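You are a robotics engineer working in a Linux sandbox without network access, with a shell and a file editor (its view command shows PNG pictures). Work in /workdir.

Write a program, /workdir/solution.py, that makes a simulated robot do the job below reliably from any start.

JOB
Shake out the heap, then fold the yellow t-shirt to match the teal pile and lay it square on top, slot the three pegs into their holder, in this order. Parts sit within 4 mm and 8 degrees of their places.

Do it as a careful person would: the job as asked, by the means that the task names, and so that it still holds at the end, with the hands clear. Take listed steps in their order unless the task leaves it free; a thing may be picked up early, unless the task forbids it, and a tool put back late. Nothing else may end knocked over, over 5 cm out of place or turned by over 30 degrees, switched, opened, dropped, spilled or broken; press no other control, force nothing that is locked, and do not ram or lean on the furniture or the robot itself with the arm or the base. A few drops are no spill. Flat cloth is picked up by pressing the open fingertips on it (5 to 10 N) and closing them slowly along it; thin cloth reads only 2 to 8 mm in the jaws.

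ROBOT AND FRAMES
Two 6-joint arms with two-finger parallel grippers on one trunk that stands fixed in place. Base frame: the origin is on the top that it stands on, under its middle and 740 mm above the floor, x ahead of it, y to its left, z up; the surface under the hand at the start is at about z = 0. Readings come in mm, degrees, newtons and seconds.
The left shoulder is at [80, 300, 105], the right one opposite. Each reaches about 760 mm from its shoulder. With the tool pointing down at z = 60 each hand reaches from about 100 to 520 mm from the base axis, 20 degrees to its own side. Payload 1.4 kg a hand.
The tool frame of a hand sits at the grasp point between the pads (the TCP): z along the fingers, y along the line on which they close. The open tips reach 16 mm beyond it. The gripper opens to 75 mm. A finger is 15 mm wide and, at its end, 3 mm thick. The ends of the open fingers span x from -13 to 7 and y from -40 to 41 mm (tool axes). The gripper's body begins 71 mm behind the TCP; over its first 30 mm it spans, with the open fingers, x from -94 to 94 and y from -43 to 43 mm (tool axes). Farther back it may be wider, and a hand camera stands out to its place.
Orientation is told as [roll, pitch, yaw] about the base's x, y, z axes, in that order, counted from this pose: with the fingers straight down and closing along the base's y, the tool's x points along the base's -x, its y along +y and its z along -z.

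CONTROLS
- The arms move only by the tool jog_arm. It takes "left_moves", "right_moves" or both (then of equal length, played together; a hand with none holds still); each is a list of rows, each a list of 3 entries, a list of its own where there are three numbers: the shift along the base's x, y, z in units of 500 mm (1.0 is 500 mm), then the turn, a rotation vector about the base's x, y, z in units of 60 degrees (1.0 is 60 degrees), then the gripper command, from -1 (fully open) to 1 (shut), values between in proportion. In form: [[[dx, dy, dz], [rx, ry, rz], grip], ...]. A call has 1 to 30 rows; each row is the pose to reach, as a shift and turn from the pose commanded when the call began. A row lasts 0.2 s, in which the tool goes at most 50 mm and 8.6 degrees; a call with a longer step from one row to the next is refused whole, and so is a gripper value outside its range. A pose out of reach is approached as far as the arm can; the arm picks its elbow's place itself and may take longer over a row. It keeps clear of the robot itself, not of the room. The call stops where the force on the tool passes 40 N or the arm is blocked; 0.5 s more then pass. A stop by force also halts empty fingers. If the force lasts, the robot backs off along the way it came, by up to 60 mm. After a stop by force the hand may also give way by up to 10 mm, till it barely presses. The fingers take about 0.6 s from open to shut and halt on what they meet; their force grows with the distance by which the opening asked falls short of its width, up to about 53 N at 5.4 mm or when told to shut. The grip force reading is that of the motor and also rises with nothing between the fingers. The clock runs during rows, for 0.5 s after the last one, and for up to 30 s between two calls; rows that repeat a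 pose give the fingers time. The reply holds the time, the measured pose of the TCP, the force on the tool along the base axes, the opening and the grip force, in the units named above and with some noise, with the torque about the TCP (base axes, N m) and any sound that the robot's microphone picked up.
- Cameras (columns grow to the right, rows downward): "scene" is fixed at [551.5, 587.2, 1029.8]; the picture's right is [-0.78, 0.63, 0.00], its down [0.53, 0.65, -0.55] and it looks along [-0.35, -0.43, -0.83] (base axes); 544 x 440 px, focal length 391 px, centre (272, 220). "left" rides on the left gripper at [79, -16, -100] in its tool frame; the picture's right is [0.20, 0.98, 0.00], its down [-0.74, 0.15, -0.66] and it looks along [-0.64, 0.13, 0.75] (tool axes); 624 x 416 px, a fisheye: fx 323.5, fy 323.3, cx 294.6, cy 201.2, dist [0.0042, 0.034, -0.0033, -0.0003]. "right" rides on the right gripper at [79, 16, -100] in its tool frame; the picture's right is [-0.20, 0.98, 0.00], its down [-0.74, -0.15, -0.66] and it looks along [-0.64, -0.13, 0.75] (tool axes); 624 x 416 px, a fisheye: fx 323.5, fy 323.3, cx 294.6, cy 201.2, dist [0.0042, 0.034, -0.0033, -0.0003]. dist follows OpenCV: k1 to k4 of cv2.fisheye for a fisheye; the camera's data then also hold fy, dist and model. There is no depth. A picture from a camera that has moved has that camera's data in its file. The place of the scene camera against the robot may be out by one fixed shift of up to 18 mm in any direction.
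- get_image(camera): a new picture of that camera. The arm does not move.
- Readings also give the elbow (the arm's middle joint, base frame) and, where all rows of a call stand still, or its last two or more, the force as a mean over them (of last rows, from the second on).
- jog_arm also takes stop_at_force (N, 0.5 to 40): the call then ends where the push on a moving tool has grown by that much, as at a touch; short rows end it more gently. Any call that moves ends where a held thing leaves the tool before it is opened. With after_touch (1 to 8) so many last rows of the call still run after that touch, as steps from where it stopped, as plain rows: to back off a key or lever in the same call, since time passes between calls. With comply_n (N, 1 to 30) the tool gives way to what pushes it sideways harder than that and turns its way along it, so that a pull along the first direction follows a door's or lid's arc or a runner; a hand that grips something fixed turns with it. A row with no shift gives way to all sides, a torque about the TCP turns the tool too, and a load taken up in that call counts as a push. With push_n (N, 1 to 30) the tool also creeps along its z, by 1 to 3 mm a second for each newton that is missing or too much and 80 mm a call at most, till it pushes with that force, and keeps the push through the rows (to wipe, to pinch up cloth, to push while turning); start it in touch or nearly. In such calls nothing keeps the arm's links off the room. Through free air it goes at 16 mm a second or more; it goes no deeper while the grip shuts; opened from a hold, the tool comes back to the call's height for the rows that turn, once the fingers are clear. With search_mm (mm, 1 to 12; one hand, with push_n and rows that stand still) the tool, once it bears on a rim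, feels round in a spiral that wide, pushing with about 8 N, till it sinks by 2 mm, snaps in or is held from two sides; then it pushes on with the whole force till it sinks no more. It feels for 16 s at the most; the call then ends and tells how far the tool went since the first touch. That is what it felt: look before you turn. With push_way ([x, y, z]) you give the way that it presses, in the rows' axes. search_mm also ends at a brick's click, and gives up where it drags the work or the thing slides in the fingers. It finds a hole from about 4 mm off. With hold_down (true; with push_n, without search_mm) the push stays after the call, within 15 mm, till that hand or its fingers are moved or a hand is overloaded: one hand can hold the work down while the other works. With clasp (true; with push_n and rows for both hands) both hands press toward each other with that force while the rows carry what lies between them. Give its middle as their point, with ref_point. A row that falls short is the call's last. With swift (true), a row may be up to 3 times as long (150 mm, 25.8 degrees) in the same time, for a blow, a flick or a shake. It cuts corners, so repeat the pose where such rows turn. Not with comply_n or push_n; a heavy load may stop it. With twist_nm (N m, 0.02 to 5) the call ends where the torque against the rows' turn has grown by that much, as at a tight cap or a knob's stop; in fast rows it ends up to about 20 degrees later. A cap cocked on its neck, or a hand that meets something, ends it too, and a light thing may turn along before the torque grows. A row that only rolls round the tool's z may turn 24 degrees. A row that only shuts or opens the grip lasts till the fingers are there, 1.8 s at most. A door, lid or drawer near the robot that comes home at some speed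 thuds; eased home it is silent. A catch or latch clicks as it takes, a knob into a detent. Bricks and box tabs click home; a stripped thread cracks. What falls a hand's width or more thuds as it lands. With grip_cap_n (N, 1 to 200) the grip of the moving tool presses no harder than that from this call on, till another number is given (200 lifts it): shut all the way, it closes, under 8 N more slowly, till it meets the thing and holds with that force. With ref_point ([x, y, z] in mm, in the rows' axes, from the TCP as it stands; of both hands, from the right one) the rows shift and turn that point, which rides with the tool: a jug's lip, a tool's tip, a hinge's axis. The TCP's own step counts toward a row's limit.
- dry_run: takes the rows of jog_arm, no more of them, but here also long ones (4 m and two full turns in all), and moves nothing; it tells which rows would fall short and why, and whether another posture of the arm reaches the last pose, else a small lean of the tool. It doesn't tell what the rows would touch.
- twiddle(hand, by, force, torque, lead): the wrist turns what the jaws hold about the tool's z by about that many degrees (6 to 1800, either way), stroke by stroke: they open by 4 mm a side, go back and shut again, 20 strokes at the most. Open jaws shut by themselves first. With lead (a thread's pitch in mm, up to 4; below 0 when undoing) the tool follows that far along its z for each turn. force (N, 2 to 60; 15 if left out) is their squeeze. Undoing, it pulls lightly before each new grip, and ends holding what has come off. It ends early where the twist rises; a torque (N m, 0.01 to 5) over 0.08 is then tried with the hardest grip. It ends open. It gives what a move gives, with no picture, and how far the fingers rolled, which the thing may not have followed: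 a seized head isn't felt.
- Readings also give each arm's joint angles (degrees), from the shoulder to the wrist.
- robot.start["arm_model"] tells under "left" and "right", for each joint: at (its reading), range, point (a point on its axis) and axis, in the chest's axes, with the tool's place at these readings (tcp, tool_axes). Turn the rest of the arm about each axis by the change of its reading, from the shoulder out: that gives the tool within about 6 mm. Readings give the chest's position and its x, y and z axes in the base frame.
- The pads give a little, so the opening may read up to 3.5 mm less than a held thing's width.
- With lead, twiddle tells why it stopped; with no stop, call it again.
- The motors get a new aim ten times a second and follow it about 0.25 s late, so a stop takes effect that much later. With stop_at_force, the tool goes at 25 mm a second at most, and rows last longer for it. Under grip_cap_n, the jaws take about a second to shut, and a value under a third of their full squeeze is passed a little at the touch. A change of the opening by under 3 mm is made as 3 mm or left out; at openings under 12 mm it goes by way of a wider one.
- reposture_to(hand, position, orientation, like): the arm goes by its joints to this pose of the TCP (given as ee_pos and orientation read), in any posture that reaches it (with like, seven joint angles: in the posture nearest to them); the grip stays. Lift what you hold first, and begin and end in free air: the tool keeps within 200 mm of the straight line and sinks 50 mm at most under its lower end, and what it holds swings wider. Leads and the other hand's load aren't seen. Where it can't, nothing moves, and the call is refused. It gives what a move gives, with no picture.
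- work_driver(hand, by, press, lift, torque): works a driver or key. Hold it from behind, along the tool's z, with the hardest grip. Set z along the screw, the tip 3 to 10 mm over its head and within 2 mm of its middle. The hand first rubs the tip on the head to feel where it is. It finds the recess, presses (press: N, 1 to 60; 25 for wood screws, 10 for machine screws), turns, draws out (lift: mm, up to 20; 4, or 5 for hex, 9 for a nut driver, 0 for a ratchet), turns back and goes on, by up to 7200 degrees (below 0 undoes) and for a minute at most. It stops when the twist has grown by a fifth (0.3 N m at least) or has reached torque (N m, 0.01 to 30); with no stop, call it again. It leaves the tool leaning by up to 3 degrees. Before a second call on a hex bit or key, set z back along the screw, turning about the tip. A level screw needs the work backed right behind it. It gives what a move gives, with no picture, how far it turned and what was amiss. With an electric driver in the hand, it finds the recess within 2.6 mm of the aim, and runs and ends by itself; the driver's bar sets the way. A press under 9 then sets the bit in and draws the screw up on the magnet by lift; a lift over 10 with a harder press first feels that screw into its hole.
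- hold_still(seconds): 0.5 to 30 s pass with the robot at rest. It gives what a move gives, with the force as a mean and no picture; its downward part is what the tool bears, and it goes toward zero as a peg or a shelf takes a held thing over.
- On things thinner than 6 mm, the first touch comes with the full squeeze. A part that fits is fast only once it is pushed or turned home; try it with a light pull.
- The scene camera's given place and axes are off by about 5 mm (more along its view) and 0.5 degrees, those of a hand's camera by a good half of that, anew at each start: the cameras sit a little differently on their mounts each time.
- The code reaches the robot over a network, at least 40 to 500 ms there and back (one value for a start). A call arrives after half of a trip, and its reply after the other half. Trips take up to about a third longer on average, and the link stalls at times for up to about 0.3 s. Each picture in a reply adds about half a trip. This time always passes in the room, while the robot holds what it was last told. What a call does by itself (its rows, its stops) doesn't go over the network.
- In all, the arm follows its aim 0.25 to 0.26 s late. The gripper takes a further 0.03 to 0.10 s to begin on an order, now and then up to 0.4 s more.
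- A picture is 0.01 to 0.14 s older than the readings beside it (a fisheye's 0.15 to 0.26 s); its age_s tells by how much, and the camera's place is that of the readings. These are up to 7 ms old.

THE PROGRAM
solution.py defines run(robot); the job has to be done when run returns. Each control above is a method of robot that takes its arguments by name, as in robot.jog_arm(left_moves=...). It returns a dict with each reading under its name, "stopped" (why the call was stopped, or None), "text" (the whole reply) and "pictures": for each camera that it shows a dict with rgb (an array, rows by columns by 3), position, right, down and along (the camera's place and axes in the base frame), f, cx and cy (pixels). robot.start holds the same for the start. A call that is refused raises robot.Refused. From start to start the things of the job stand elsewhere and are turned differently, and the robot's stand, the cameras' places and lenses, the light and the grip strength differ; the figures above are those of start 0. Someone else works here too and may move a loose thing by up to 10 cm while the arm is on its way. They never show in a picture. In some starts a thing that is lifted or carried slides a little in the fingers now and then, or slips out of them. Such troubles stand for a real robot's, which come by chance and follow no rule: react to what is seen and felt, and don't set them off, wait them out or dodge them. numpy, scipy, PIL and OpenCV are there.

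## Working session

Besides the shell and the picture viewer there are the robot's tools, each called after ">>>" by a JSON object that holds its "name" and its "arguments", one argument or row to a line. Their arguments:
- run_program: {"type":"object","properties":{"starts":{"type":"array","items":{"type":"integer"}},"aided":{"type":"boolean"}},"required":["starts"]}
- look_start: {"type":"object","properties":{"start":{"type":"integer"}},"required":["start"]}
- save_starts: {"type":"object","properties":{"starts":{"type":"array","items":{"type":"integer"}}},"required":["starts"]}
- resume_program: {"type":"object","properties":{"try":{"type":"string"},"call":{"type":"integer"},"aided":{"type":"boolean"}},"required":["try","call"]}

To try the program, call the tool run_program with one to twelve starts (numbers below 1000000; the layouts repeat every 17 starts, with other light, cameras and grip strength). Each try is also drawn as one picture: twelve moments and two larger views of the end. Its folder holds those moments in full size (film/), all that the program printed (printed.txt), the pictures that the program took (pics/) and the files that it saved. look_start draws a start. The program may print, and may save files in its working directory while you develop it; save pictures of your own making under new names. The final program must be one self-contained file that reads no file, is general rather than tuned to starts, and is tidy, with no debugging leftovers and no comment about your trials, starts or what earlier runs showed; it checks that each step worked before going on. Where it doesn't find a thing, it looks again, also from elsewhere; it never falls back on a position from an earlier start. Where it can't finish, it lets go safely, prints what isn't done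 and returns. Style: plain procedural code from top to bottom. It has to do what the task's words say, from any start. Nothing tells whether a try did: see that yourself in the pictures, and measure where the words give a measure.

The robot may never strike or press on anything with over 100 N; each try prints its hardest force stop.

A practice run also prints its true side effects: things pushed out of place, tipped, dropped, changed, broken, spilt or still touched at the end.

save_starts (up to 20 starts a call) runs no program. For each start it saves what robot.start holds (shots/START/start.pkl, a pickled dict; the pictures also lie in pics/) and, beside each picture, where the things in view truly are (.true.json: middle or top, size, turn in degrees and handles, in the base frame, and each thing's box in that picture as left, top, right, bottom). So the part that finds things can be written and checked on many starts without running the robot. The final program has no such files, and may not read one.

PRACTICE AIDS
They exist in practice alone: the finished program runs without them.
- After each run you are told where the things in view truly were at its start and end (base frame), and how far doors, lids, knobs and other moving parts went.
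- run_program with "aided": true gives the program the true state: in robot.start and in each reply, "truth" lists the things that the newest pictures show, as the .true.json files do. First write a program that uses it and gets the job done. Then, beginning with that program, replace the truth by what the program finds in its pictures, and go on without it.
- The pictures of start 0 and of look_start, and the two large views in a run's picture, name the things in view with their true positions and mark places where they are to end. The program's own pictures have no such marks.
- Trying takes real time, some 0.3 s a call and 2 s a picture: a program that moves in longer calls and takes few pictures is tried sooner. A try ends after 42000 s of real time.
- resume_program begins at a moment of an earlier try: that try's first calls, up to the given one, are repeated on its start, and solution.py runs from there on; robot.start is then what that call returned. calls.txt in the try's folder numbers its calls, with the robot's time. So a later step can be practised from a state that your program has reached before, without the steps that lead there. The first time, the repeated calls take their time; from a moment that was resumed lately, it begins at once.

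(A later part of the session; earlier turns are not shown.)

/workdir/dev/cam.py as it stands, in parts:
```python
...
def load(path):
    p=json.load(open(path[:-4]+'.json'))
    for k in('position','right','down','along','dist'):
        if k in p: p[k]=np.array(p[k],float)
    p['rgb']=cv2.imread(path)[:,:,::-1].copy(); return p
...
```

```bash
cd /workdir; cat dev/e3.py; cat dev/cam.py; cat dev/sheet.py; cat dev/fake.py
```

```text
V={}
def pinch(tag,tg,w,inside,hover=45,mode=None):
    """tg: hand -> (edge point, inward direction, yaw or None, lean)."""
    mode=mode or V['pinch']; C={}; R={}; D={}
    for h,(p,d,yaw,lean) in tg.items():
        D[h]=at(unit(d[:2]),0); C[h]=at(p,0)+D[h]*(inside-w/2)
        R[h]=aim(h,C[h],yaw_for(h,p,d) if yaw is None else yaw,lean); R[h]=lean_to_reach(h,C[h]+D[h]*w/2,R[h],4)
    go(tag+' over',{h:[(at(C[h],max(hover,min(pose(h)[0][2],110))),lean_to_reach(h,at(C[h],110),R[h])),(at(C[h],hover),lean_to_reach(h,at(C[h],hover),R[h]))] for h in tg},grip=w,swift=True)
    go('down',{h:(at(C[h],3 if mode!='pos' else -1),R[h]) for h in tg},speed=30)
    look(tag+'-down',*tg)
    P={h:pose(h) for h in tg}
    if mode=='one':
        play('close',{h:[(*P[h],w),(*P[h],w),(*P[h],0)] for h in tg},push_n=6)
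    else:
        ws=[w,w,w*.67,w*.33,0,0] if mode=='push' else [w*.67,w*.33,0,0]
        play('close',{h:[(P[h][0]+D[h]*((w-x)/2+.3*k),P[h][1],x) for k,x in enumerate(ws)] for h in tg},**({'push_n':6} if mode=='push' else {}))
    look(tag+'-shut',*tg)
    return R
def tension():
    u=unit(pose('left')[0]-pose('right')[0]); r=ST['r']
    return (np.array(r['right_wrist_force'])-np.array(r['left_wrist_force']))@u/2
def span(): return np.linalg.norm(pose('left')[0]-pose('right')[0])
def both(x,half,z,yaw,lean=(0,0)): return {h:((x,SIDE[h]*half,z),aim(h,(x,SIDE[h]*half,z),yaw[h],(lean[0],-SIDE[h]*lean[1]))) for h in HANDS}
def chain(*steps): return {h:[s[h] for s in steps] for h in steps[0]}
def park(): go('park',{h:[(pose(h)[0]+(0,0,70),None),((230,SIDE[h]*400,190),-SIDE[h]*45)] for h in HANDS},swift=True)
def lay(half,yaw,length,x0,way):
    z0=length+25
    steps=[both(x0-way*25,half,z0,yaw)]+[both(x0+way*s,half,z,yaw) for s,z in ((70,length-50),(length*.6+35,length*.4),(length-15,35),(length,12))]
    go('to lay',steps[0]); go('lay',chain(*steps[1:]))
def shirt(): return truth('yellow')[0]
def frame():
    t=shirt(); c=np.array(t['own_corners'])[:,:2]; hc=c[:2].mean(0); n=np.array(t['neck'][:2])
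    l=unit(c[0]-c[1]); l=l*np.sign(l[1]); a=np.array([l[1],-l[0]]); a=a*np.sign(a@(n-hc))
    H=dict(zip(HANDS,sorted(c[:2],key=lambda p:-p@l))); U=dict(zip(HANDS,sorted(c[2:],key=lambda p:-p@l)))
    return hc,a,l,H,U,n
def arc(tag,moves,height=.55,tip=25,end=10):
    """moves: hand -> (end point, R at pinch)."""
    W={}
    for h,(q,R) in moves.items():
        p=pose(h)[0]; d=at(q,0)-at(p,0); L=np.linalg.norm(d)/2; W[h]=[]
        for a in np.radians([30,60,90,120,150,180]):
            x=at(p,0)+d*(1-np.cos(a))/2; x[2]=end*a/np.pi+max(L*height,18)*np.sin(a)
            W[h].append((x,lean_to_reach(h,x,tilt(-unit(d[:2])*tip*a/np.pi)@R)))
    go(tag,W,speed=35)
def release(tag,hands,back=None):
    look(tag+'-held',*hands)
    jaws('open',hands,22)
    go('off',{h:(pose(h)[0]-pose(h)[1][:,2]*30+(0,0,25),None) for h in hands})
    look(tag+'-off',*hands)
def run(robot):
    init(robot); i=which(robot); V.update(VAR[i]); log(V)
    try: job()
    finally: dump()
def job():
    t=shirt(); C=np.array(t['corners'])[:,:2]; c=np.array(t['centre'][:2])
    a,b=max(((p,q) for p in C for q in C if p[1]>q[1]),key=lambda x:np.linalg.norm(x[0]-x[1]))
    heapA=t['neck'][0]>c[0]
    pinch('heap',{'left':(a,b-a,None,(0,0)),'right':(b,a-b,None,(0,0))},36,V['deep'],hover=90,mode='push')
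    yaw={'left':0,'right':0}
    go('lift',chain({h:(at(pose(h)[0],150),None) for h in HANDS},both(400,130,330,yaw)))
    half=130
    while half<210:
        half+=20; go('spread',both(400,half,330,yaw)); log('span',span(),'tension',tension())
        if tension()>6: break
    half=span()/2-8
    go('ease',both(400,half,340,yaw))
    shake(HANDS,(60,0,-40)); look('hang1','scene')
    if V['it1']=='Q': lay(half,yaw,280,520,-1)
    else: lay(half,yaw,270,245,1)
    jaws('open',HANDS,40); park(); look('it1','scene','left','right')
    hc,a,l,H,U,n=frame()
    tg={}
    for h in HANDS:
        s=SIDE[h]
        tg[h]={'x':(H[h]-s*l*14,a,yaw_for(h,(300,s*100),a),(0,0)),'d':(H[h],unit(a-s*l),None,(0,0)),'y':(H[h]+a*14,-s*l,None,(0,0))}[V['hem']]
    R=pinch('hem',tg,32,34 if V['hem']=='d' else 26)
    yaw={h:-SIDE[h]*{'x':90,'d':45,'y':0}[V['hem']] for h in HANDS}
    if V['hem']=='d' and hc[0]>n[0]: yaw={h:SIDE[h]*45 for h in HANDS}
    half=min(span()/2,135)
    go('lift',chain({h:(at(pose(h)[0]+at(a,0)*40,120),None) for h in HANDS},both(380,half,440,yaw)))
    log('span',span(),'tension',tension())
    shake(HANDS,(60,0,-40)); look('hang2','scene')
    if heapA: lay(half,yaw,365,185,1)
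    else: lay(half,yaw,365,545,-1)
    release('hem',HANDS); park(); look('it2','scene','left','right')
    hc,a,l,H,U,n=frame(); mid=(hc+n)/2; B=V['b']
    def mirror(p,s,b=B): return p-2*l*((p-mid)@l-s*b)
    for h in HANDS:
        s=SIDE[h]; o=HANDS[h=='left']
        sl=U[h]-a*V['sl']-s*l*V['sl']*.55; he=H[h]+a*18
        if V['fold']=='two':
            far,near=(sl,he) if sl[0]>he[0] else (he,sl)
            R=pinch('side',{h:(far,-s*l,None,(0,0)),o:(near,-s*l,None,(0,0))},30,24)
            arc('fold',{k:(mirror(pose(k)[0][:2],s),R[k]) for k in HANDS})
            release('side',HANDS); park()
        else:
            for name,p in (('sleeve',sl),('corner',he)):
                R=pinch(name,{h:(p,-s*l,None,(0,0))},30,24)
                arc('fold',{h:(mirror(pose(h)[0][:2],s,B if name=='sleeve' else B-V['more']),R[h])})
                release(name,[h]); look(name,'scene')
            go('park',{h:((230,s*400,190),-s*45)},swift=True)
        look('side','scene','left','right')
VAR={
 2:dict(pinch='push',deep=26,it1='P',hem='x',fold='one',b=92,sl=30,more=10),
 3:dict(pinch='push',deep=26,it1='Q',hem='x',fold='two',b=92,sl=30,more=0),
 5:dict(pinch='one',deep=30,it1='P',hem='d',fold='one',b=92,sl=30,more=20),
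 6:dict(pinch='pos',deep=22,it1='P',hem='x',fold='one',b=85,sl=60,more=0),
 7:dict(pinch='push',deep=30,it1='Q',hem='y',fold='one',b=85,sl=60,more=15),
 9:dict(pinch='one',deep=22,it1='P',hem='y',fold='two',b=82,sl=30,more=0),
 1:dict(pinch='push',deep=26,it1='P',hem='x',fold='two',b=92,sl=30,more=0),
 4:dict(pinch='push',deep=22,it1='Q',hem='x',fold='one',b=92,sl=30,more=10),
 8:dict(pinch='one',deep=30,it1='Q',hem='d',fold='two',b=82,sl=30,more=0),
 13:dict(pinch='pos',deep=26,it1='P',hem='x',fold='two',b=87,sl=50,more=0),
 15:dict(pinch='push',deep=22,it1='P',hem='y',fold='one',b=85,sl=60,more=20),
 16:dict(pinch='push',deep=30,it1='Q',hem='d',fold='one',b=85,sl=30,more=15),
}
import json, numpy as np, cv2
from scipy.spatial.transform import Rotation as Rot
def load(path):
    p=json.load(open(path[:-4]+'.json'))
    for k in('position','right','down','along','dist'):
        if k in p: p[k]=np.array(p[k],float)
    p['rgb']=cv2.imread(path)[:,:,::-1].copy(); return p
def project(c,P):
    P=np.asarray(P,float); q=(P-c['position'])@np.array([c['right'],c['down'],c['along']]).T
    if 'dist' in c:
        r=np.hypot(q[...,0],q[...,1])+1e-9; th=np.arctan2(r,q[...,2]); k=c['dist']; t2=th*th
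        s=th*(1+t2*(k[0]+t2*(k[1]+t2*(k[2]+t2*k[3]))))/r
    else: s=1/np.maximum(q[...,2],1)
    return np.stack([c['cx']+c['f']*q[...,0]*s,c['cy']+c.get('fy',c['f'])*q[...,1]*s],-1)
def rays(c,uv):
    uv=np.asarray(uv,float); x=(uv[...,0]-c['cx'])/c['f']; y=(uv[...,1]-c['cy'])/c.get('fy',c['f'])
    if 'dist' in c:
        d=np.hypot(x,y)+1e-9; th=d.copy(); k=c['dist']
        for _ in range(8):
            t2=th*th; th=d/(1+t2*(k[0]+t2*(k[1]+t2*(k[2]+t2*k[3]))))
        q=np.stack([x/d*np.sin(th),y/d*np.sin(th),np.cos(th)],-1)
    else: q=np.stack([x,y,np.ones_like(x)],-1)
    return q@np.array([c['right'],c['down'],c['along']])
def onplane(c,uv,z=0):
    d=rays(c,uv); return c['position']+d*((z-c['position'][2])/d[...,2])[...,None]
def ortho(c,z=0,x=(50,650),y=(-450,450),res=1.):
    X,Y=np.meshgrid(np.arange(x[1],x[0],-res),np.arange(y[1],y[0],-res),indexing='ij')
    uv=project(c,np.stack([X,Y,np.full_like(X,z)],-1)).astype(np.float32)
    return cv2.remap(c['rgb'],uv[...,0],uv[...,1],cv2.INTER_CUBIC)
def corners(t,z):
    a=np.radians(t['yaw']); u=np.array([np.cos(a),np.sin(a),0])*t['size'][0]/2; v=np.array([-np.sin(a),np.cos(a),0])*t['size'][1]/2
    c=np.array([*t['centre'][:2],z]); return np.array([c+u+v,c+u-v,c-u-v,c-u+v])
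def overlay(c,truth):
    im=c['rgb'].copy()
    for t in truth:
        if 'size' in t and t['centre'][2]>0:
            C=corners(t,t['foot_top_z'][1]); L=np.concatenate([np.linspace(C[i],C[(i+1)%4],10) for i in range(4)])
            cv2.polylines(im,[(project(c,L)*16).astype(np.int32)],True,(255,0,255),1,cv2.LINE_AA,4)
    return im
import sys,glob,pickle,re
from cam import *
# sheet.py run starts tags [res]
run=sys.argv[1]; starts=sys.argv[2].split(','); tags=sys.argv[3].split(','); res=float(sys.argv[4]) if len(sys.argv)>4 else 2.2
yr=(-330,330) if len(sys.argv)<6 else eval(sys.argv[5])
rows=[]
for s in starts:
    L=pickle.load(open(f'/workdir/runs/{run}_start{s}/log.pkl','rb')); row=[]
    for tg in tags:
        name,k=(tg.split(':')+['0'])[:2]
        E=[e for e in L if e[0]==name and e[1]=='scene']
        if len(E)>int(k)>=-len(E):
            im=ortho(E[int(k)][3],5,(60,620),yr,res)
        else: im=np.zeros_like(ortho(L[0][3],5,(60,620),yr,res))
        cv2.putText(im,f'{s} {tg}',(3,14),0,.5,(255,255,255),1,cv2.LINE_AA); row.append(im)
    rows.append(np.vstack(row))
per=6
out=[np.hstack(rows[i:i+per]+[np.zeros_like(rows[0])]*(max(0,i+per-len(rows)) if len(rows)>per else 0)) for i in range(0,len(rows),per)]
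cv2.imwrite('/tmp/a.png',np.vstack(out)[:,:,::-1])
import pickle, json, numpy as np, sys, os
from scipy.spatial.transform import Rotation as Rot
import lib2 as lib1
class Refused(Exception): pass
class Fake:
    Refused=Refused
    def __init__(s,i):
        s.start=pickle.load(open(f'/workdir/shots/{i}/start.pkl','rb'))
        s.start['truth']=json.load(open(f'/workdir/shots/{i}/pics/000_scene.true.json'))['things']
        s.far=i not in(1,4,8,12,13,15,16); s.r=dict(s.start); s.r['text']=''
    def jog_arm(s,swift=False,**kw):
        r=dict(s.r); n=0
        for h in('left','right'):
            v=kw.get(h+'_moves')
            if not v: continue
            assert 1<=len(v)<=30; n=len(v)
            p0=np.array(r[h+'_ee_pos']); R0=lib1.ori(*r[h+'_orientation']); pl,Rl=p0,R0
            for d,w,g in v:
                p=p0+np.array(d)*500; R=Rot.from_rotvec(np.array(w)*60,degrees=True).as_matrix()@R0
                k=3 if swift else 1
                assert np.linalg.norm(p-pl)<=50*k and np.degrees(Rot.from_matrix(R@Rl.T).magnitude())<=8.6*k,(h,p,pl)
                if not lib1.reachable(h,p+R@lib1.TIP,R,0): print('!!!! FAKE unreachable',h,p.round(),lib1.joints(h,p,R))
                pl,Rl=p,R
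            r[h+'_ee_pos']=p.round(2).tolist(); r[h+'_orientation']=Rot.from_matrix(R@lib1.R0.T).as_euler('xyz',degrees=True).round(2).tolist()
            r[h+'_grip_width']=max(5,(1-g)*37.5)
        r['time_s']=round(r['time_s']+n*.2+.7,1); s.r=r
        return r
    def get_image(s,camera):
        r=dict(s.r)
        if r['time_s']>10:
            r['truth']=[dict(t) for t in r['truth']]
            t=[t for t in r['truth'] if 'yellow' in t['name']][0]
            far=s.far
            t['own_corners']=[[545,140,2],[545,-140,2],[235,215,2],[235,-215,2]] if far else [[160,140,2],[160,-140,2],[470,215,2],[470,-215,2]]
            t['neck']=[165,0,2] if far else [540,0,2]
        return r
    def hold_still(s,seconds): return s.r
    def dry_run(s,**kw): return s.r
if __name__=='__main__':
    import warnings; warnings.simplefilter('ignore')
    os.makedirs('/tmp/fk',exist_ok=True); os.chdir('/tmp/fk')
    ns={}; exec(open('/workdir/solution.py').read(),ns)
    for i in sys.argv[1:]:
        print('=====',i); open('log.txt','w'); f=Fake(int(i)); ns['run'](f); print('END',i,f.r['time_s']); os.system('grep UNREACH log.txt|head -5')
```

View /workdir/start0/pics/000_scene.png

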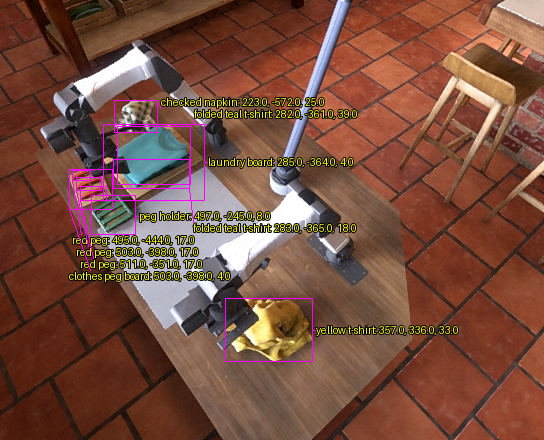

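```bash
cd /workdir; cat shots/3/pics/000_scene.true.json | python3 -c "
import json,sys
d=json.load(sys.stdin)
for k,v in d.items():
    if k!='things': print(k,v)
for t in d['things']: print(t)
"; ls runs/004_start15; cd dev; python3 sheet.py 004 2,3,5,6,7,9,1,4,8,13,15,16 hang1,it1,it2 2.4
```

```text
time_s 0.0
{'name': 'yellow t-shirt', 'centre': [357.0, 186.0, 33.0], 'corners': [[283.0, 285.0, 5.0], [257.0, 235.0, 1.0], [385.0, 74.0, 6.0], [451.0, 168.0, 18.0]], 'top_z': 115.0, 'own_corners': [[292.0, 183.0, 2.0], [347.0, 181.0, 1.0], [385.0, 88.0, 1.0], [300.0, 264.0, 6.0]], 'lies_open': 0.2, 'neck': [439.0, 180.0, 2.0], 'box': [358, 240, 436, 304]}
{'name': 'peg holder', 'centre': [493.0, -392.0, 8.0], 'size': [100.0, 96.0, 16.0], 'yaw': 84.0, 'tilt': 0, 'foot_top_z': [0.0, 16.0], 'box': [134, 306, 187, 341]}
{'name': 'red peg', 'centre': [497.0, -587.0, 17.0], 'size': [13.0, 76.0, 17.0], 'yaw': 90.0, 'tilt': 0, 'foot_top_z': [8.0, 25.0], 'box': [67, 310, 81, 338]}
{'name': 'red peg', 'centre': [497.0, -540.0, 17.0], 'size': [13.0, 76.0, 17.0], 'yaw': 90.0, 'tilt': 0, 'foot_top_z': [8.0, 25.0], 'box': [88, 309, 102, 337]}
{'name': 'red peg', 'centre': [497.0, -493.0, 17.0], 'size': [13.0, 76.0, 17.0], 'yaw': 90.0, 'tilt': 0, 'foot_top_z': [8.0, 25.0], 'box': [110, 309, 122, 336]}
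{'name': 'folded teal t-shirt', 'centre': [282.0, -498.0, 39.0], 'size': [189.0, 229.0, 21.0], 'yaw': 91.0, 'tilt': 0, 'foot_top_z': [29.0, 50.0], 'box': [88, 232, 168, 287]}
{'name': 'folded teal t-shirt', 'centre': [284.0, -501.0, 18.0], 'size': [189.0, 229.0, 21.0], 'yaw': 89.0, 'tilt': 0, 'foot_top_z': [6.0, 30.0], 'box': [85, 245, 168, 296]}
{'name': 'laundry board', 'centre': [285.0, -501.0, 4.0], 'size': [220.0, 270.0, 8.0], 'yaw': 90.0, 'tilt': 0, 'foot_top_z': [0.0, 8.0], 'box': [73, 236, 177, 306]}
{'name': 'checked napkin', 'centre': [223.0, -722.0, 25.0], 'corners': [[222.0, -648.0, 3.0], [148.0, -725.0, 39.0], [192.0, -816.0, 8.0], [313.0, -754.0, 2.0]], 'top_z': 78.0, 'own_corners': [[254.0, -725.0, 1.0], [195.0, -649.0, 5.0], [148.0, -725.0, 39.0], [313.0, -754.0, 2.0]], 'lies_open': 0.2, 'box': [14, 228, 79, 279]}
{'name': 'clothes peg board', 'centre': [497.0, -540.0, 4.0], 'size': [150.0, 100.0, 8.0], 'yaw': 90.0, 'tilt': 0, 'foot_top_z': [0.0, 8.0], 'box': [56, 311, 133, 346]}
{'name': 'goods board', 'centre': [282.0, 325.0, -236.0], 'size': [110.0, 260.0, 8.0], 'yaw': 90.0, 'tilt': 0, 'foot_top_z': [-240.0, -232.0], 'box': [423, 357, 465, 361]}
{'name': 'seeder beak board', 'centre': [257.0, -625.0, -232.0], 'size': [240.0, 320.0, 16.0], 'yaw': 90.0, 'tilt': 0, 'foot_top_z': [-240.0, -224.0], 'box': [39, 368, 133, 376]}
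{'name': 'cup board', 'centre': [337.0, 130.0, -225.0], 'size': [240.0, 160.0, 30.0], 'yaw': 90.0, 'tilt': 0, 'foot_top_z': [-240.0, -210.0], 'box': [327, 359, 417, 366]}
{'name': 'seeder cover board', 'centre': [257.0, -365.0, -230.0], 'size': [240.0, 320.0, 20.0], 'yaw': 90.0, 'tilt': 0, 'foot_top_z': [-240.0, -220.0], 'box': [139, 365, 231, 372]}
calls.txt
film
film.png
log.pkl
log.txt
pics
printed.txt
solution.py
v003_heap-down_left.jpg
v004_heap-down_right.jpg
v006_heap-shut_left.jpg
v007_heap-shut_right.jpg
v015_hang1_scene.jpg
v020_it1_scene.jpg
v021_it1_left.jpg
v022_it1_right.jpg
v025_hem-down_left.jpg
v026_hem-down_right.jpg
v028_hem-shut_left.jpg
v029_hem-shut_right.jpg
v032_hang2_scene.jpg
v035_hem-held_left.jpg
v036_hem-held_right.jpg
v039_hem-off_left.jpg
v040_hem-off_right.jpg
v042_it2_scene.jpg
v043_it2_left.jpg
v044_it2_right.jpg
v047_sleeve-down_left.jpg
v049_sleeve-shut_left.jpg
v051_sleeve-held_left.jpg
v054_sleeve-off_left.jpg
v055_sleeve_scene.jpg
v058_corner-down_left.jpg
v060_corner-shut_left.jpg
v062_corner-held_left.jpg
v065_corner-off_left.jpg
v066_corner_scene.jpg
v068_side_scene.jpg
v069_side_left.jpg
v070_side_right.jpg
v073_sleeve-down_right.jpg
v075_sleeve-shut_right.jpg
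v077_sleeve-held_right.jpg
v080_sleeve-off_right.jpg
v081_sleeve_scene.jpg
v084_corner-down_right.jpg
v086_corner-shut_right.jpg
v088_corner-held_right.jpg
v091_corner-off_right.jpg
v092_corner_scene.jpg
v094_side_scene.jpg
v095_side_left.jpg
v096_side_right.jpg
```

View /tmp/a.png

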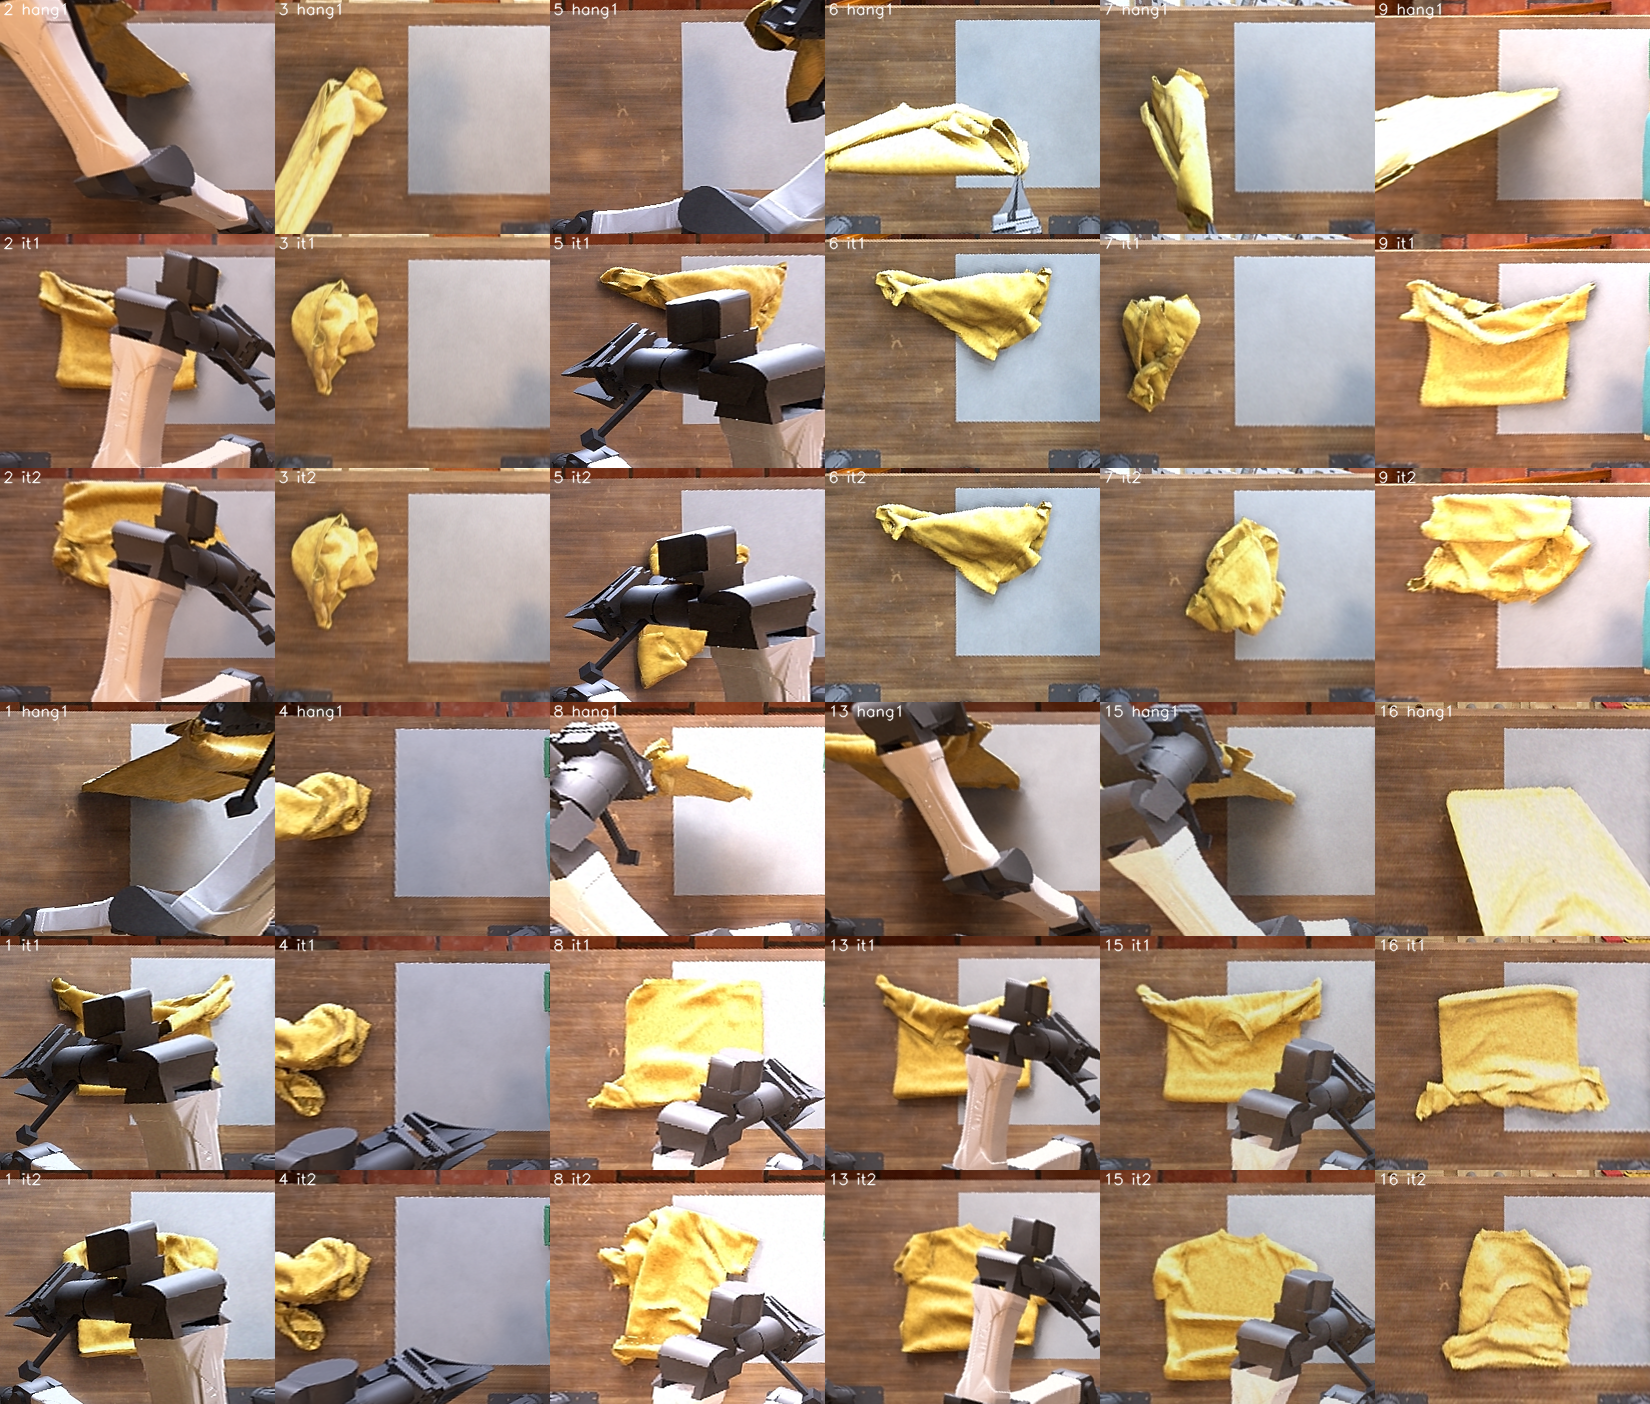

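```bash
cd /workdir/dev; cat mont.py; python3 mont.py /tmp/a.png 4 0.7 '../runs/004_start15/v04[2-9]*' '../runs/004_start15/v0[5-9]*'; grep TRUTH ../runs/004_start15/log.txt | cut -c1-400 | tail -22
```

```text
import sys,glob,os
from PIL import Image,ImageDraw
# usage: mont.py out cols scale file-or-glob...
out,cols,sc=sys.argv[1],int(sys.argv[2]),float(sys.argv[3])
F=[f for g in sys.argv[4:] for f in sorted(glob.glob(g))]
I=[Image.open(f).convert('RGB') for f in F]
w=int(max(i.width for i in I)*sc); h=int(max(i.height for i in I)*sc)
im=Image.new('RGB',(w*cols,h*((len(I)+cols-1)//cols)))
for k,(f,i) in enumerate(zip(F,I)):
    i=i.resize((int(i.width*sc),int(i.height*sc)),Image.LANCZOS)
    d=ImageDraw.Draw(i); t='/'.join(f.replace('/pics','').split('/')[-2:])[:-4]; d.rectangle((0,0,6*len(t)+4,11),fill=0); d.text((2,0),t,fill=(255,255,255))
    im.paste(i,((k%cols)*w,(k//cols)*h))
im.save(out); print(len(F),im.size)
29 (1744, 2464)
  TRUTH sleeve-down {'centre': [284.0, -5.0, 7.0], 'corners': [[128.0, 153.0, 16.0], [122.0, -150.0, 11.0], [400.0, -192.0, 9.0], [432.0, 156.0, 8.0]], 'top_z': 31.0, 'own_corners': [[164.0, -128.0, 10.0], [167.0, 137.0, 9.0], [354.0, 164.0, 1.0], [364.0, -149.0, 5.0]], 'lies_open': 0.74, 'neck': [462.0, -17.0, 2.0]}
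  TRUTH sleeve-shut {'centre': [283.0, -3.0, 7.0], 'corners': [[424.0, 162.0, 12.0], [128.0, 155.0, 16.0], [125.0, -150.0, 10.0], [398.0, -189.0, 8.0]], 'top_z': 33.0, 'own_corners': [[168.0, -128.0, 5.0], [167.0, 138.0, 9.0], [347.0, 164.0, 1.0], [362.0, -148.0, 5.0]], 'lies_open': 0.72, 'neck': [462.0, -11.0, 2.0]}
  TRUTH sleeve-held {'centre': [281.0, -16.0, 8.0], 'corners': [[154.0, 162.0, 12.0], [124.0, -153.0, 9.0], [398.0, -189.0, 8.0], [447.0, 86.0, 13.0]], 'top_z': 34.0, 'own_corners': [[166.0, -129.0, 6.0], [181.0, 137.0, 6.0], [318.0, 137.0, 1.0], [362.0, -148.0, 5.0]], 'lies_open': 0.66, 'neck': [460.0, -10.0, 2.0]}
  TRUTH sleeve-off {'centre': [281.0, -16.0, 8.0], 'corners': [[154.0, 162.0, 9.0], [123.0, -154.0, 9.0], [398.0, -189.0, 8.0], [442.0, 90.0, 17.0]], 'top_z': 34.0, 'own_corners': [[165.0, -130.0, 6.0], [181.0, 137.0, 6.0], [319.0, 136.0, 1.0], [362.0, -148.0, 5.0]], 'lies_open': 0.66, 'neck': [460.0, -10.0, 2.0]}
  TRUTH sleeve {'centre': [281.0, -16.0, 8.0], 'corners': [[154.0, 162.0, 9.0], [123.0, -154.0, 9.0], [398.0, -189.0, 8.0], [442.0, 90.0, 17.0]], 'top_z': 34.0, 'own_corners': [[165.0, -130.0, 6.0], [181.0, 137.0, 6.0], [319.0, 136.0, 1.0], [362.0, -148.0, 5.0]], 'lies_open': 0.66, 'neck': [460.0, -10.0, 2.0]}
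  TRUTH corner-down {'centre': [281.0, -16.0, 8.0], 'corners': [[150.0, 162.0, 2.0], [123.0, -154.0, 9.0], [398.0, -189.0, 8.0], [442.0, 90.0, 17.0]], 'top_z': 34.0, 'own_corners': [[165.0, -130.0, 6.0], [177.0, 138.0, 2.0], [319.0, 136.0, 1.0], [362.0, -148.0, 5.0]], 'lies_open': 0.66, 'neck': [460.0, -10.0, 2.0]}
  TRUTH corner-shut {'centre': [280.0, -14.0, 8.0], 'corners': [[154.0, 151.0, 7.0], [119.0, -151.0, 10.0], [398.0, -189.0, 8.0], [444.0, 92.0, 16.0]], 'top_z': 33.0, 'own_corners': [[161.0, -128.0, 5.0], [172.0, 124.0, 1.0], [318.0, 137.0, 1.0], [362.0, -148.0, 5.0]], 'lies_open': 0.67, 'neck': [460.0, -10.0, 2.0]}
  TRUTH corner-held {'centre': [279.0, -24.0, 9.0], 'corners': [[118.0, 42.0, 4.0], [120.0, -154.0, 9.0], [398.0, -189.0, 8.0], [444.0, 91.0, 16.0]], 'top_z': 51.0, 'own_corners': [[162.0, -129.0, 5.0], [177.0, 40.0, 31.0], [318.0, 137.0, 1.0], [362.0, -148.0, 5.0]], 'lies_open': 0.6, 'neck': [460.0, -10.0, 2.0]}
  TRUTH corner-off {'centre': [280.0, -24.0, 9.0], 'corners': [[121.0, 47.0, 14.0], [122.0, -158.0, 9.0], [399.0, -189.0, 8.0], [444.0, 91.0, 16.0]], 'top_z': 48.0, 'own_corners': [[163.0, -132.0, 5.0], [177.0, 52.0, 27.0], [318.0, 137.0, 1.0], [362.0, -148.0, 5.0]], 'lies_open': 0.61, 'neck': [460.0, -11.0, 2.0]}
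  TRUTH corner {'centre': [280.0, -24.0, 9.0], 'corners': [[121.0, 47.0, 14.0], [122.0, -158.0, 9.0], [399.0, -189.0, 8.0], [444.0, 91.0, 16.0]], 'top_z': 48.0, 'own_corners': [[163.0, -132.0, 5.0], [177.0, 52.0, 26.0], [318.0, 137.0, 1.0], [362.0, -148.0, 5.0]], 'lies_open': 0.61, 'neck': [460.0, -11.0, 2.0]}
  TRUTH side {'centre': [280.0, -24.0, 9.0], 'corners': [[121.0, 47.0, 14.0], [122.0, -158.0, 9.0], [399.0, -189.0, 8.0], [444.0, 91.0, 16.0]], 'top_z': 48.0, 'own_corners': [[163.0, -132.0, 5.0], [177.0, 52.0, 27.0], [318.0, 137.0, 1.0], [362.0, -148.0, 5.0]], 'lies_open': 0.61, 'neck': [460.0, -11.0, 2.0]}
  TRUTH sleeve-down {'centre': [280.0, -24.0, 9.0], 'corners': [[121.0, 47.0, 14.0], [122.0, -158.0, 9.0], [398.0, -189.0, 8.0], [444.0, 91.0, 16.0]], 'top_z': 48.0, 'own_corners': [[163.0, -132.0, 5.0], [177.0, 52.0, 27.0], [318.0, 137.0, 1.0], [362.0, -148.0, 5.0]], 'lies_open': 0.61, 'neck': [460.0, -11.0, 2.0]}
  TRUTH sleeve-shut {'centre': [277.0, -23.0, 9.0], 'corners': [[121.0, 47.0, 14.0], [121.0, -159.0, 9.0], [378.0, -187.0, 9.0], [431.0, 104.0, 9.0]], 'top_z': 48.0, 'own_corners': [[162.0, -134.0, 5.0], [177.0, 52.0, 27.0], [318.0, 137.0, 1.0], [351.0, -140.0, 5.0]], 'lies_open': 0.59, 'neck': [456.0, -18.0, 2.0]}
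  TRUTH sleeve-held {'centre': [277.0, -21.0, 9.0], 'corners': [[121.0, 47.0, 14.0], [121.0, -159.0, 9.0], [373.0, -183.0, 9.0], [444.0, 89.0, 13.0]], 'top_z': 48.0, 'own_corners': [[162.0, -134.0, 5.0], [177.0, 52.0, 27.0], [318.0, 137.0, 1.0], [348.0, -135.0, 5.0]], 'lies_open': 0.58, 'neck': [458.0, -16.0, 2.0]}
  TRUTH sleeve-off {'centre': [277.0, -21.0, 9.0], 'corners': [[121.0, 47.0, 14.0], [121.0, -159.0, 9.0], [375.0, -183.0, 8.0], [444.0, 89.0, 13.0]], 'top_z': 48.0, 'own_corners': [[162.0, -134.0, 5.0], [177.0, 52.0, 27.0], [318.0, 137.0, 1.0], [348.0, -135.0, 5.0]], 'lies_open': 0.58, 'neck': [458.0, -16.0, 2.0]}
  TRUTH sleeve {'centre': [277.0, -21.0, 9.0], 'corners': [[121.0, 47.0, 14.0], [121.0, -159.0, 9.0], [375.0, -183.0, 8.0], [444.0, 89.0, 13.0]], 'top_z': 48.0, 'own_corners': [[162.0, -134.0, 5.0], [177.0, 52.0, 27.0], [318.0, 137.0, 1.0], [348.0, -135.0, 5.0]], 'lies_open': 0.58, 'neck': [458.0, -16.0, 2.0]}
  TRUTH corner-down {'centre': [277.0, -21.0, 9.0], 'corners': [[121.0, 47.0, 15.0], [122.0, -159.0, 9.0], [375.0, -183.0, 8.0], [444.0, 89.0, 13.0]], 'top_z': 48.0, 'own_corners': [[162.0, -134.0, 3.0], [177.0, 52.0, 27.0], [318.0, 137.0, 1.0], [348.0, -135.0, 5.0]], 'lies_open': 0.59, 'neck': [458.0, -16.0, 2.0]}
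  TRUTH corner-shut {'centre': [277.0, -21.0, 9.0], 'corners': [[120.0, 46.0, 15.0], [127.0, -148.0, 13.0], [375.0, -183.0, 8.0], [444.0, 89.0, 13.0]], 'top_z': 48.0, 'own_corners': [[160.0, -128.0, 4.0], [177.0, 51.0, 26.0], [318.0, 137.0, 1.0], [348.0, -135.0, 5.0]], 'lies_open': 0.57, 'neck': [458.0, -16.0, 2.0]}
  TRUTH corner-held {'centre': [276.0, -6.0, 11.0], 'corners': [[311.0, 142.0, 7.0], [113.0, -19.0, 9.0], [354.0, -185.0, 3.0], [477.0, 34.0, 2.0]], 'top_z': 48.0, 'own_corners': [[165.0, -63.0, 4.0], [184.0, 67.0, 25.0], [318.0, 137.0, 1.0], [342.0, -132.0, 5.0]], 'lies_open': 0.52, 'neck': [458.0, -18.0, 2.0]}
  TRUTH corner-off {'centre': [276.0, -6.0, 11.0], 'corners': [[129.0, 77.0, 13.0], [121.0, -71.0, 12.0], [365.0, -182.0, 9.0], [478.0, 34.0, 2.0]], 'top_z': 47.0, 'own_corners': [[159.0, -62.0, 4.0], [186.0, 73.0, 24.0], [318.0, 137.0, 1.0], [342.0, -132.0, 5.0]], 'lies_open': 0.53, 'neck': [458.0, -18.0, 2.0]}
  TRUTH corner {'centre': [276.0, -6.0, 11.0], 'corners': [[129.0, 77.0, 13.0], [121.0, -71.0, 12.0], [365.0, -182.0, 9.0], [478.0, 34.0, 2.0]], 'top_z': 47.0, 'own_corners': [[159.0, -62.0, 4.0], [186.0, 73.0, 24.0], [318.0, 137.0, 1.0], [342.0, -132.0, 5.0]], 'lies_open': 0.53, 'neck': [458.0, -18.0, 2.0]}
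  TRUTH side {'centre': [276.0, -6.0, 11.0], 'corners': [[129.0, 77.0, 13.0], [121.0, -71.0, 12.0], [365.0, -182.0, 9.0], [478.0, 34.0, 2.0]], 'top_z': 47.0, 'own_corners': [[159.0, -62.0, 4.0], [186.0, 73.0, 24.0], [318.0, 137.0, 1.0], [342.0, -132.0, 5.0]], 'lies_open': 0.53, 'neck': [458.0, -18.0, 2.0]}
```

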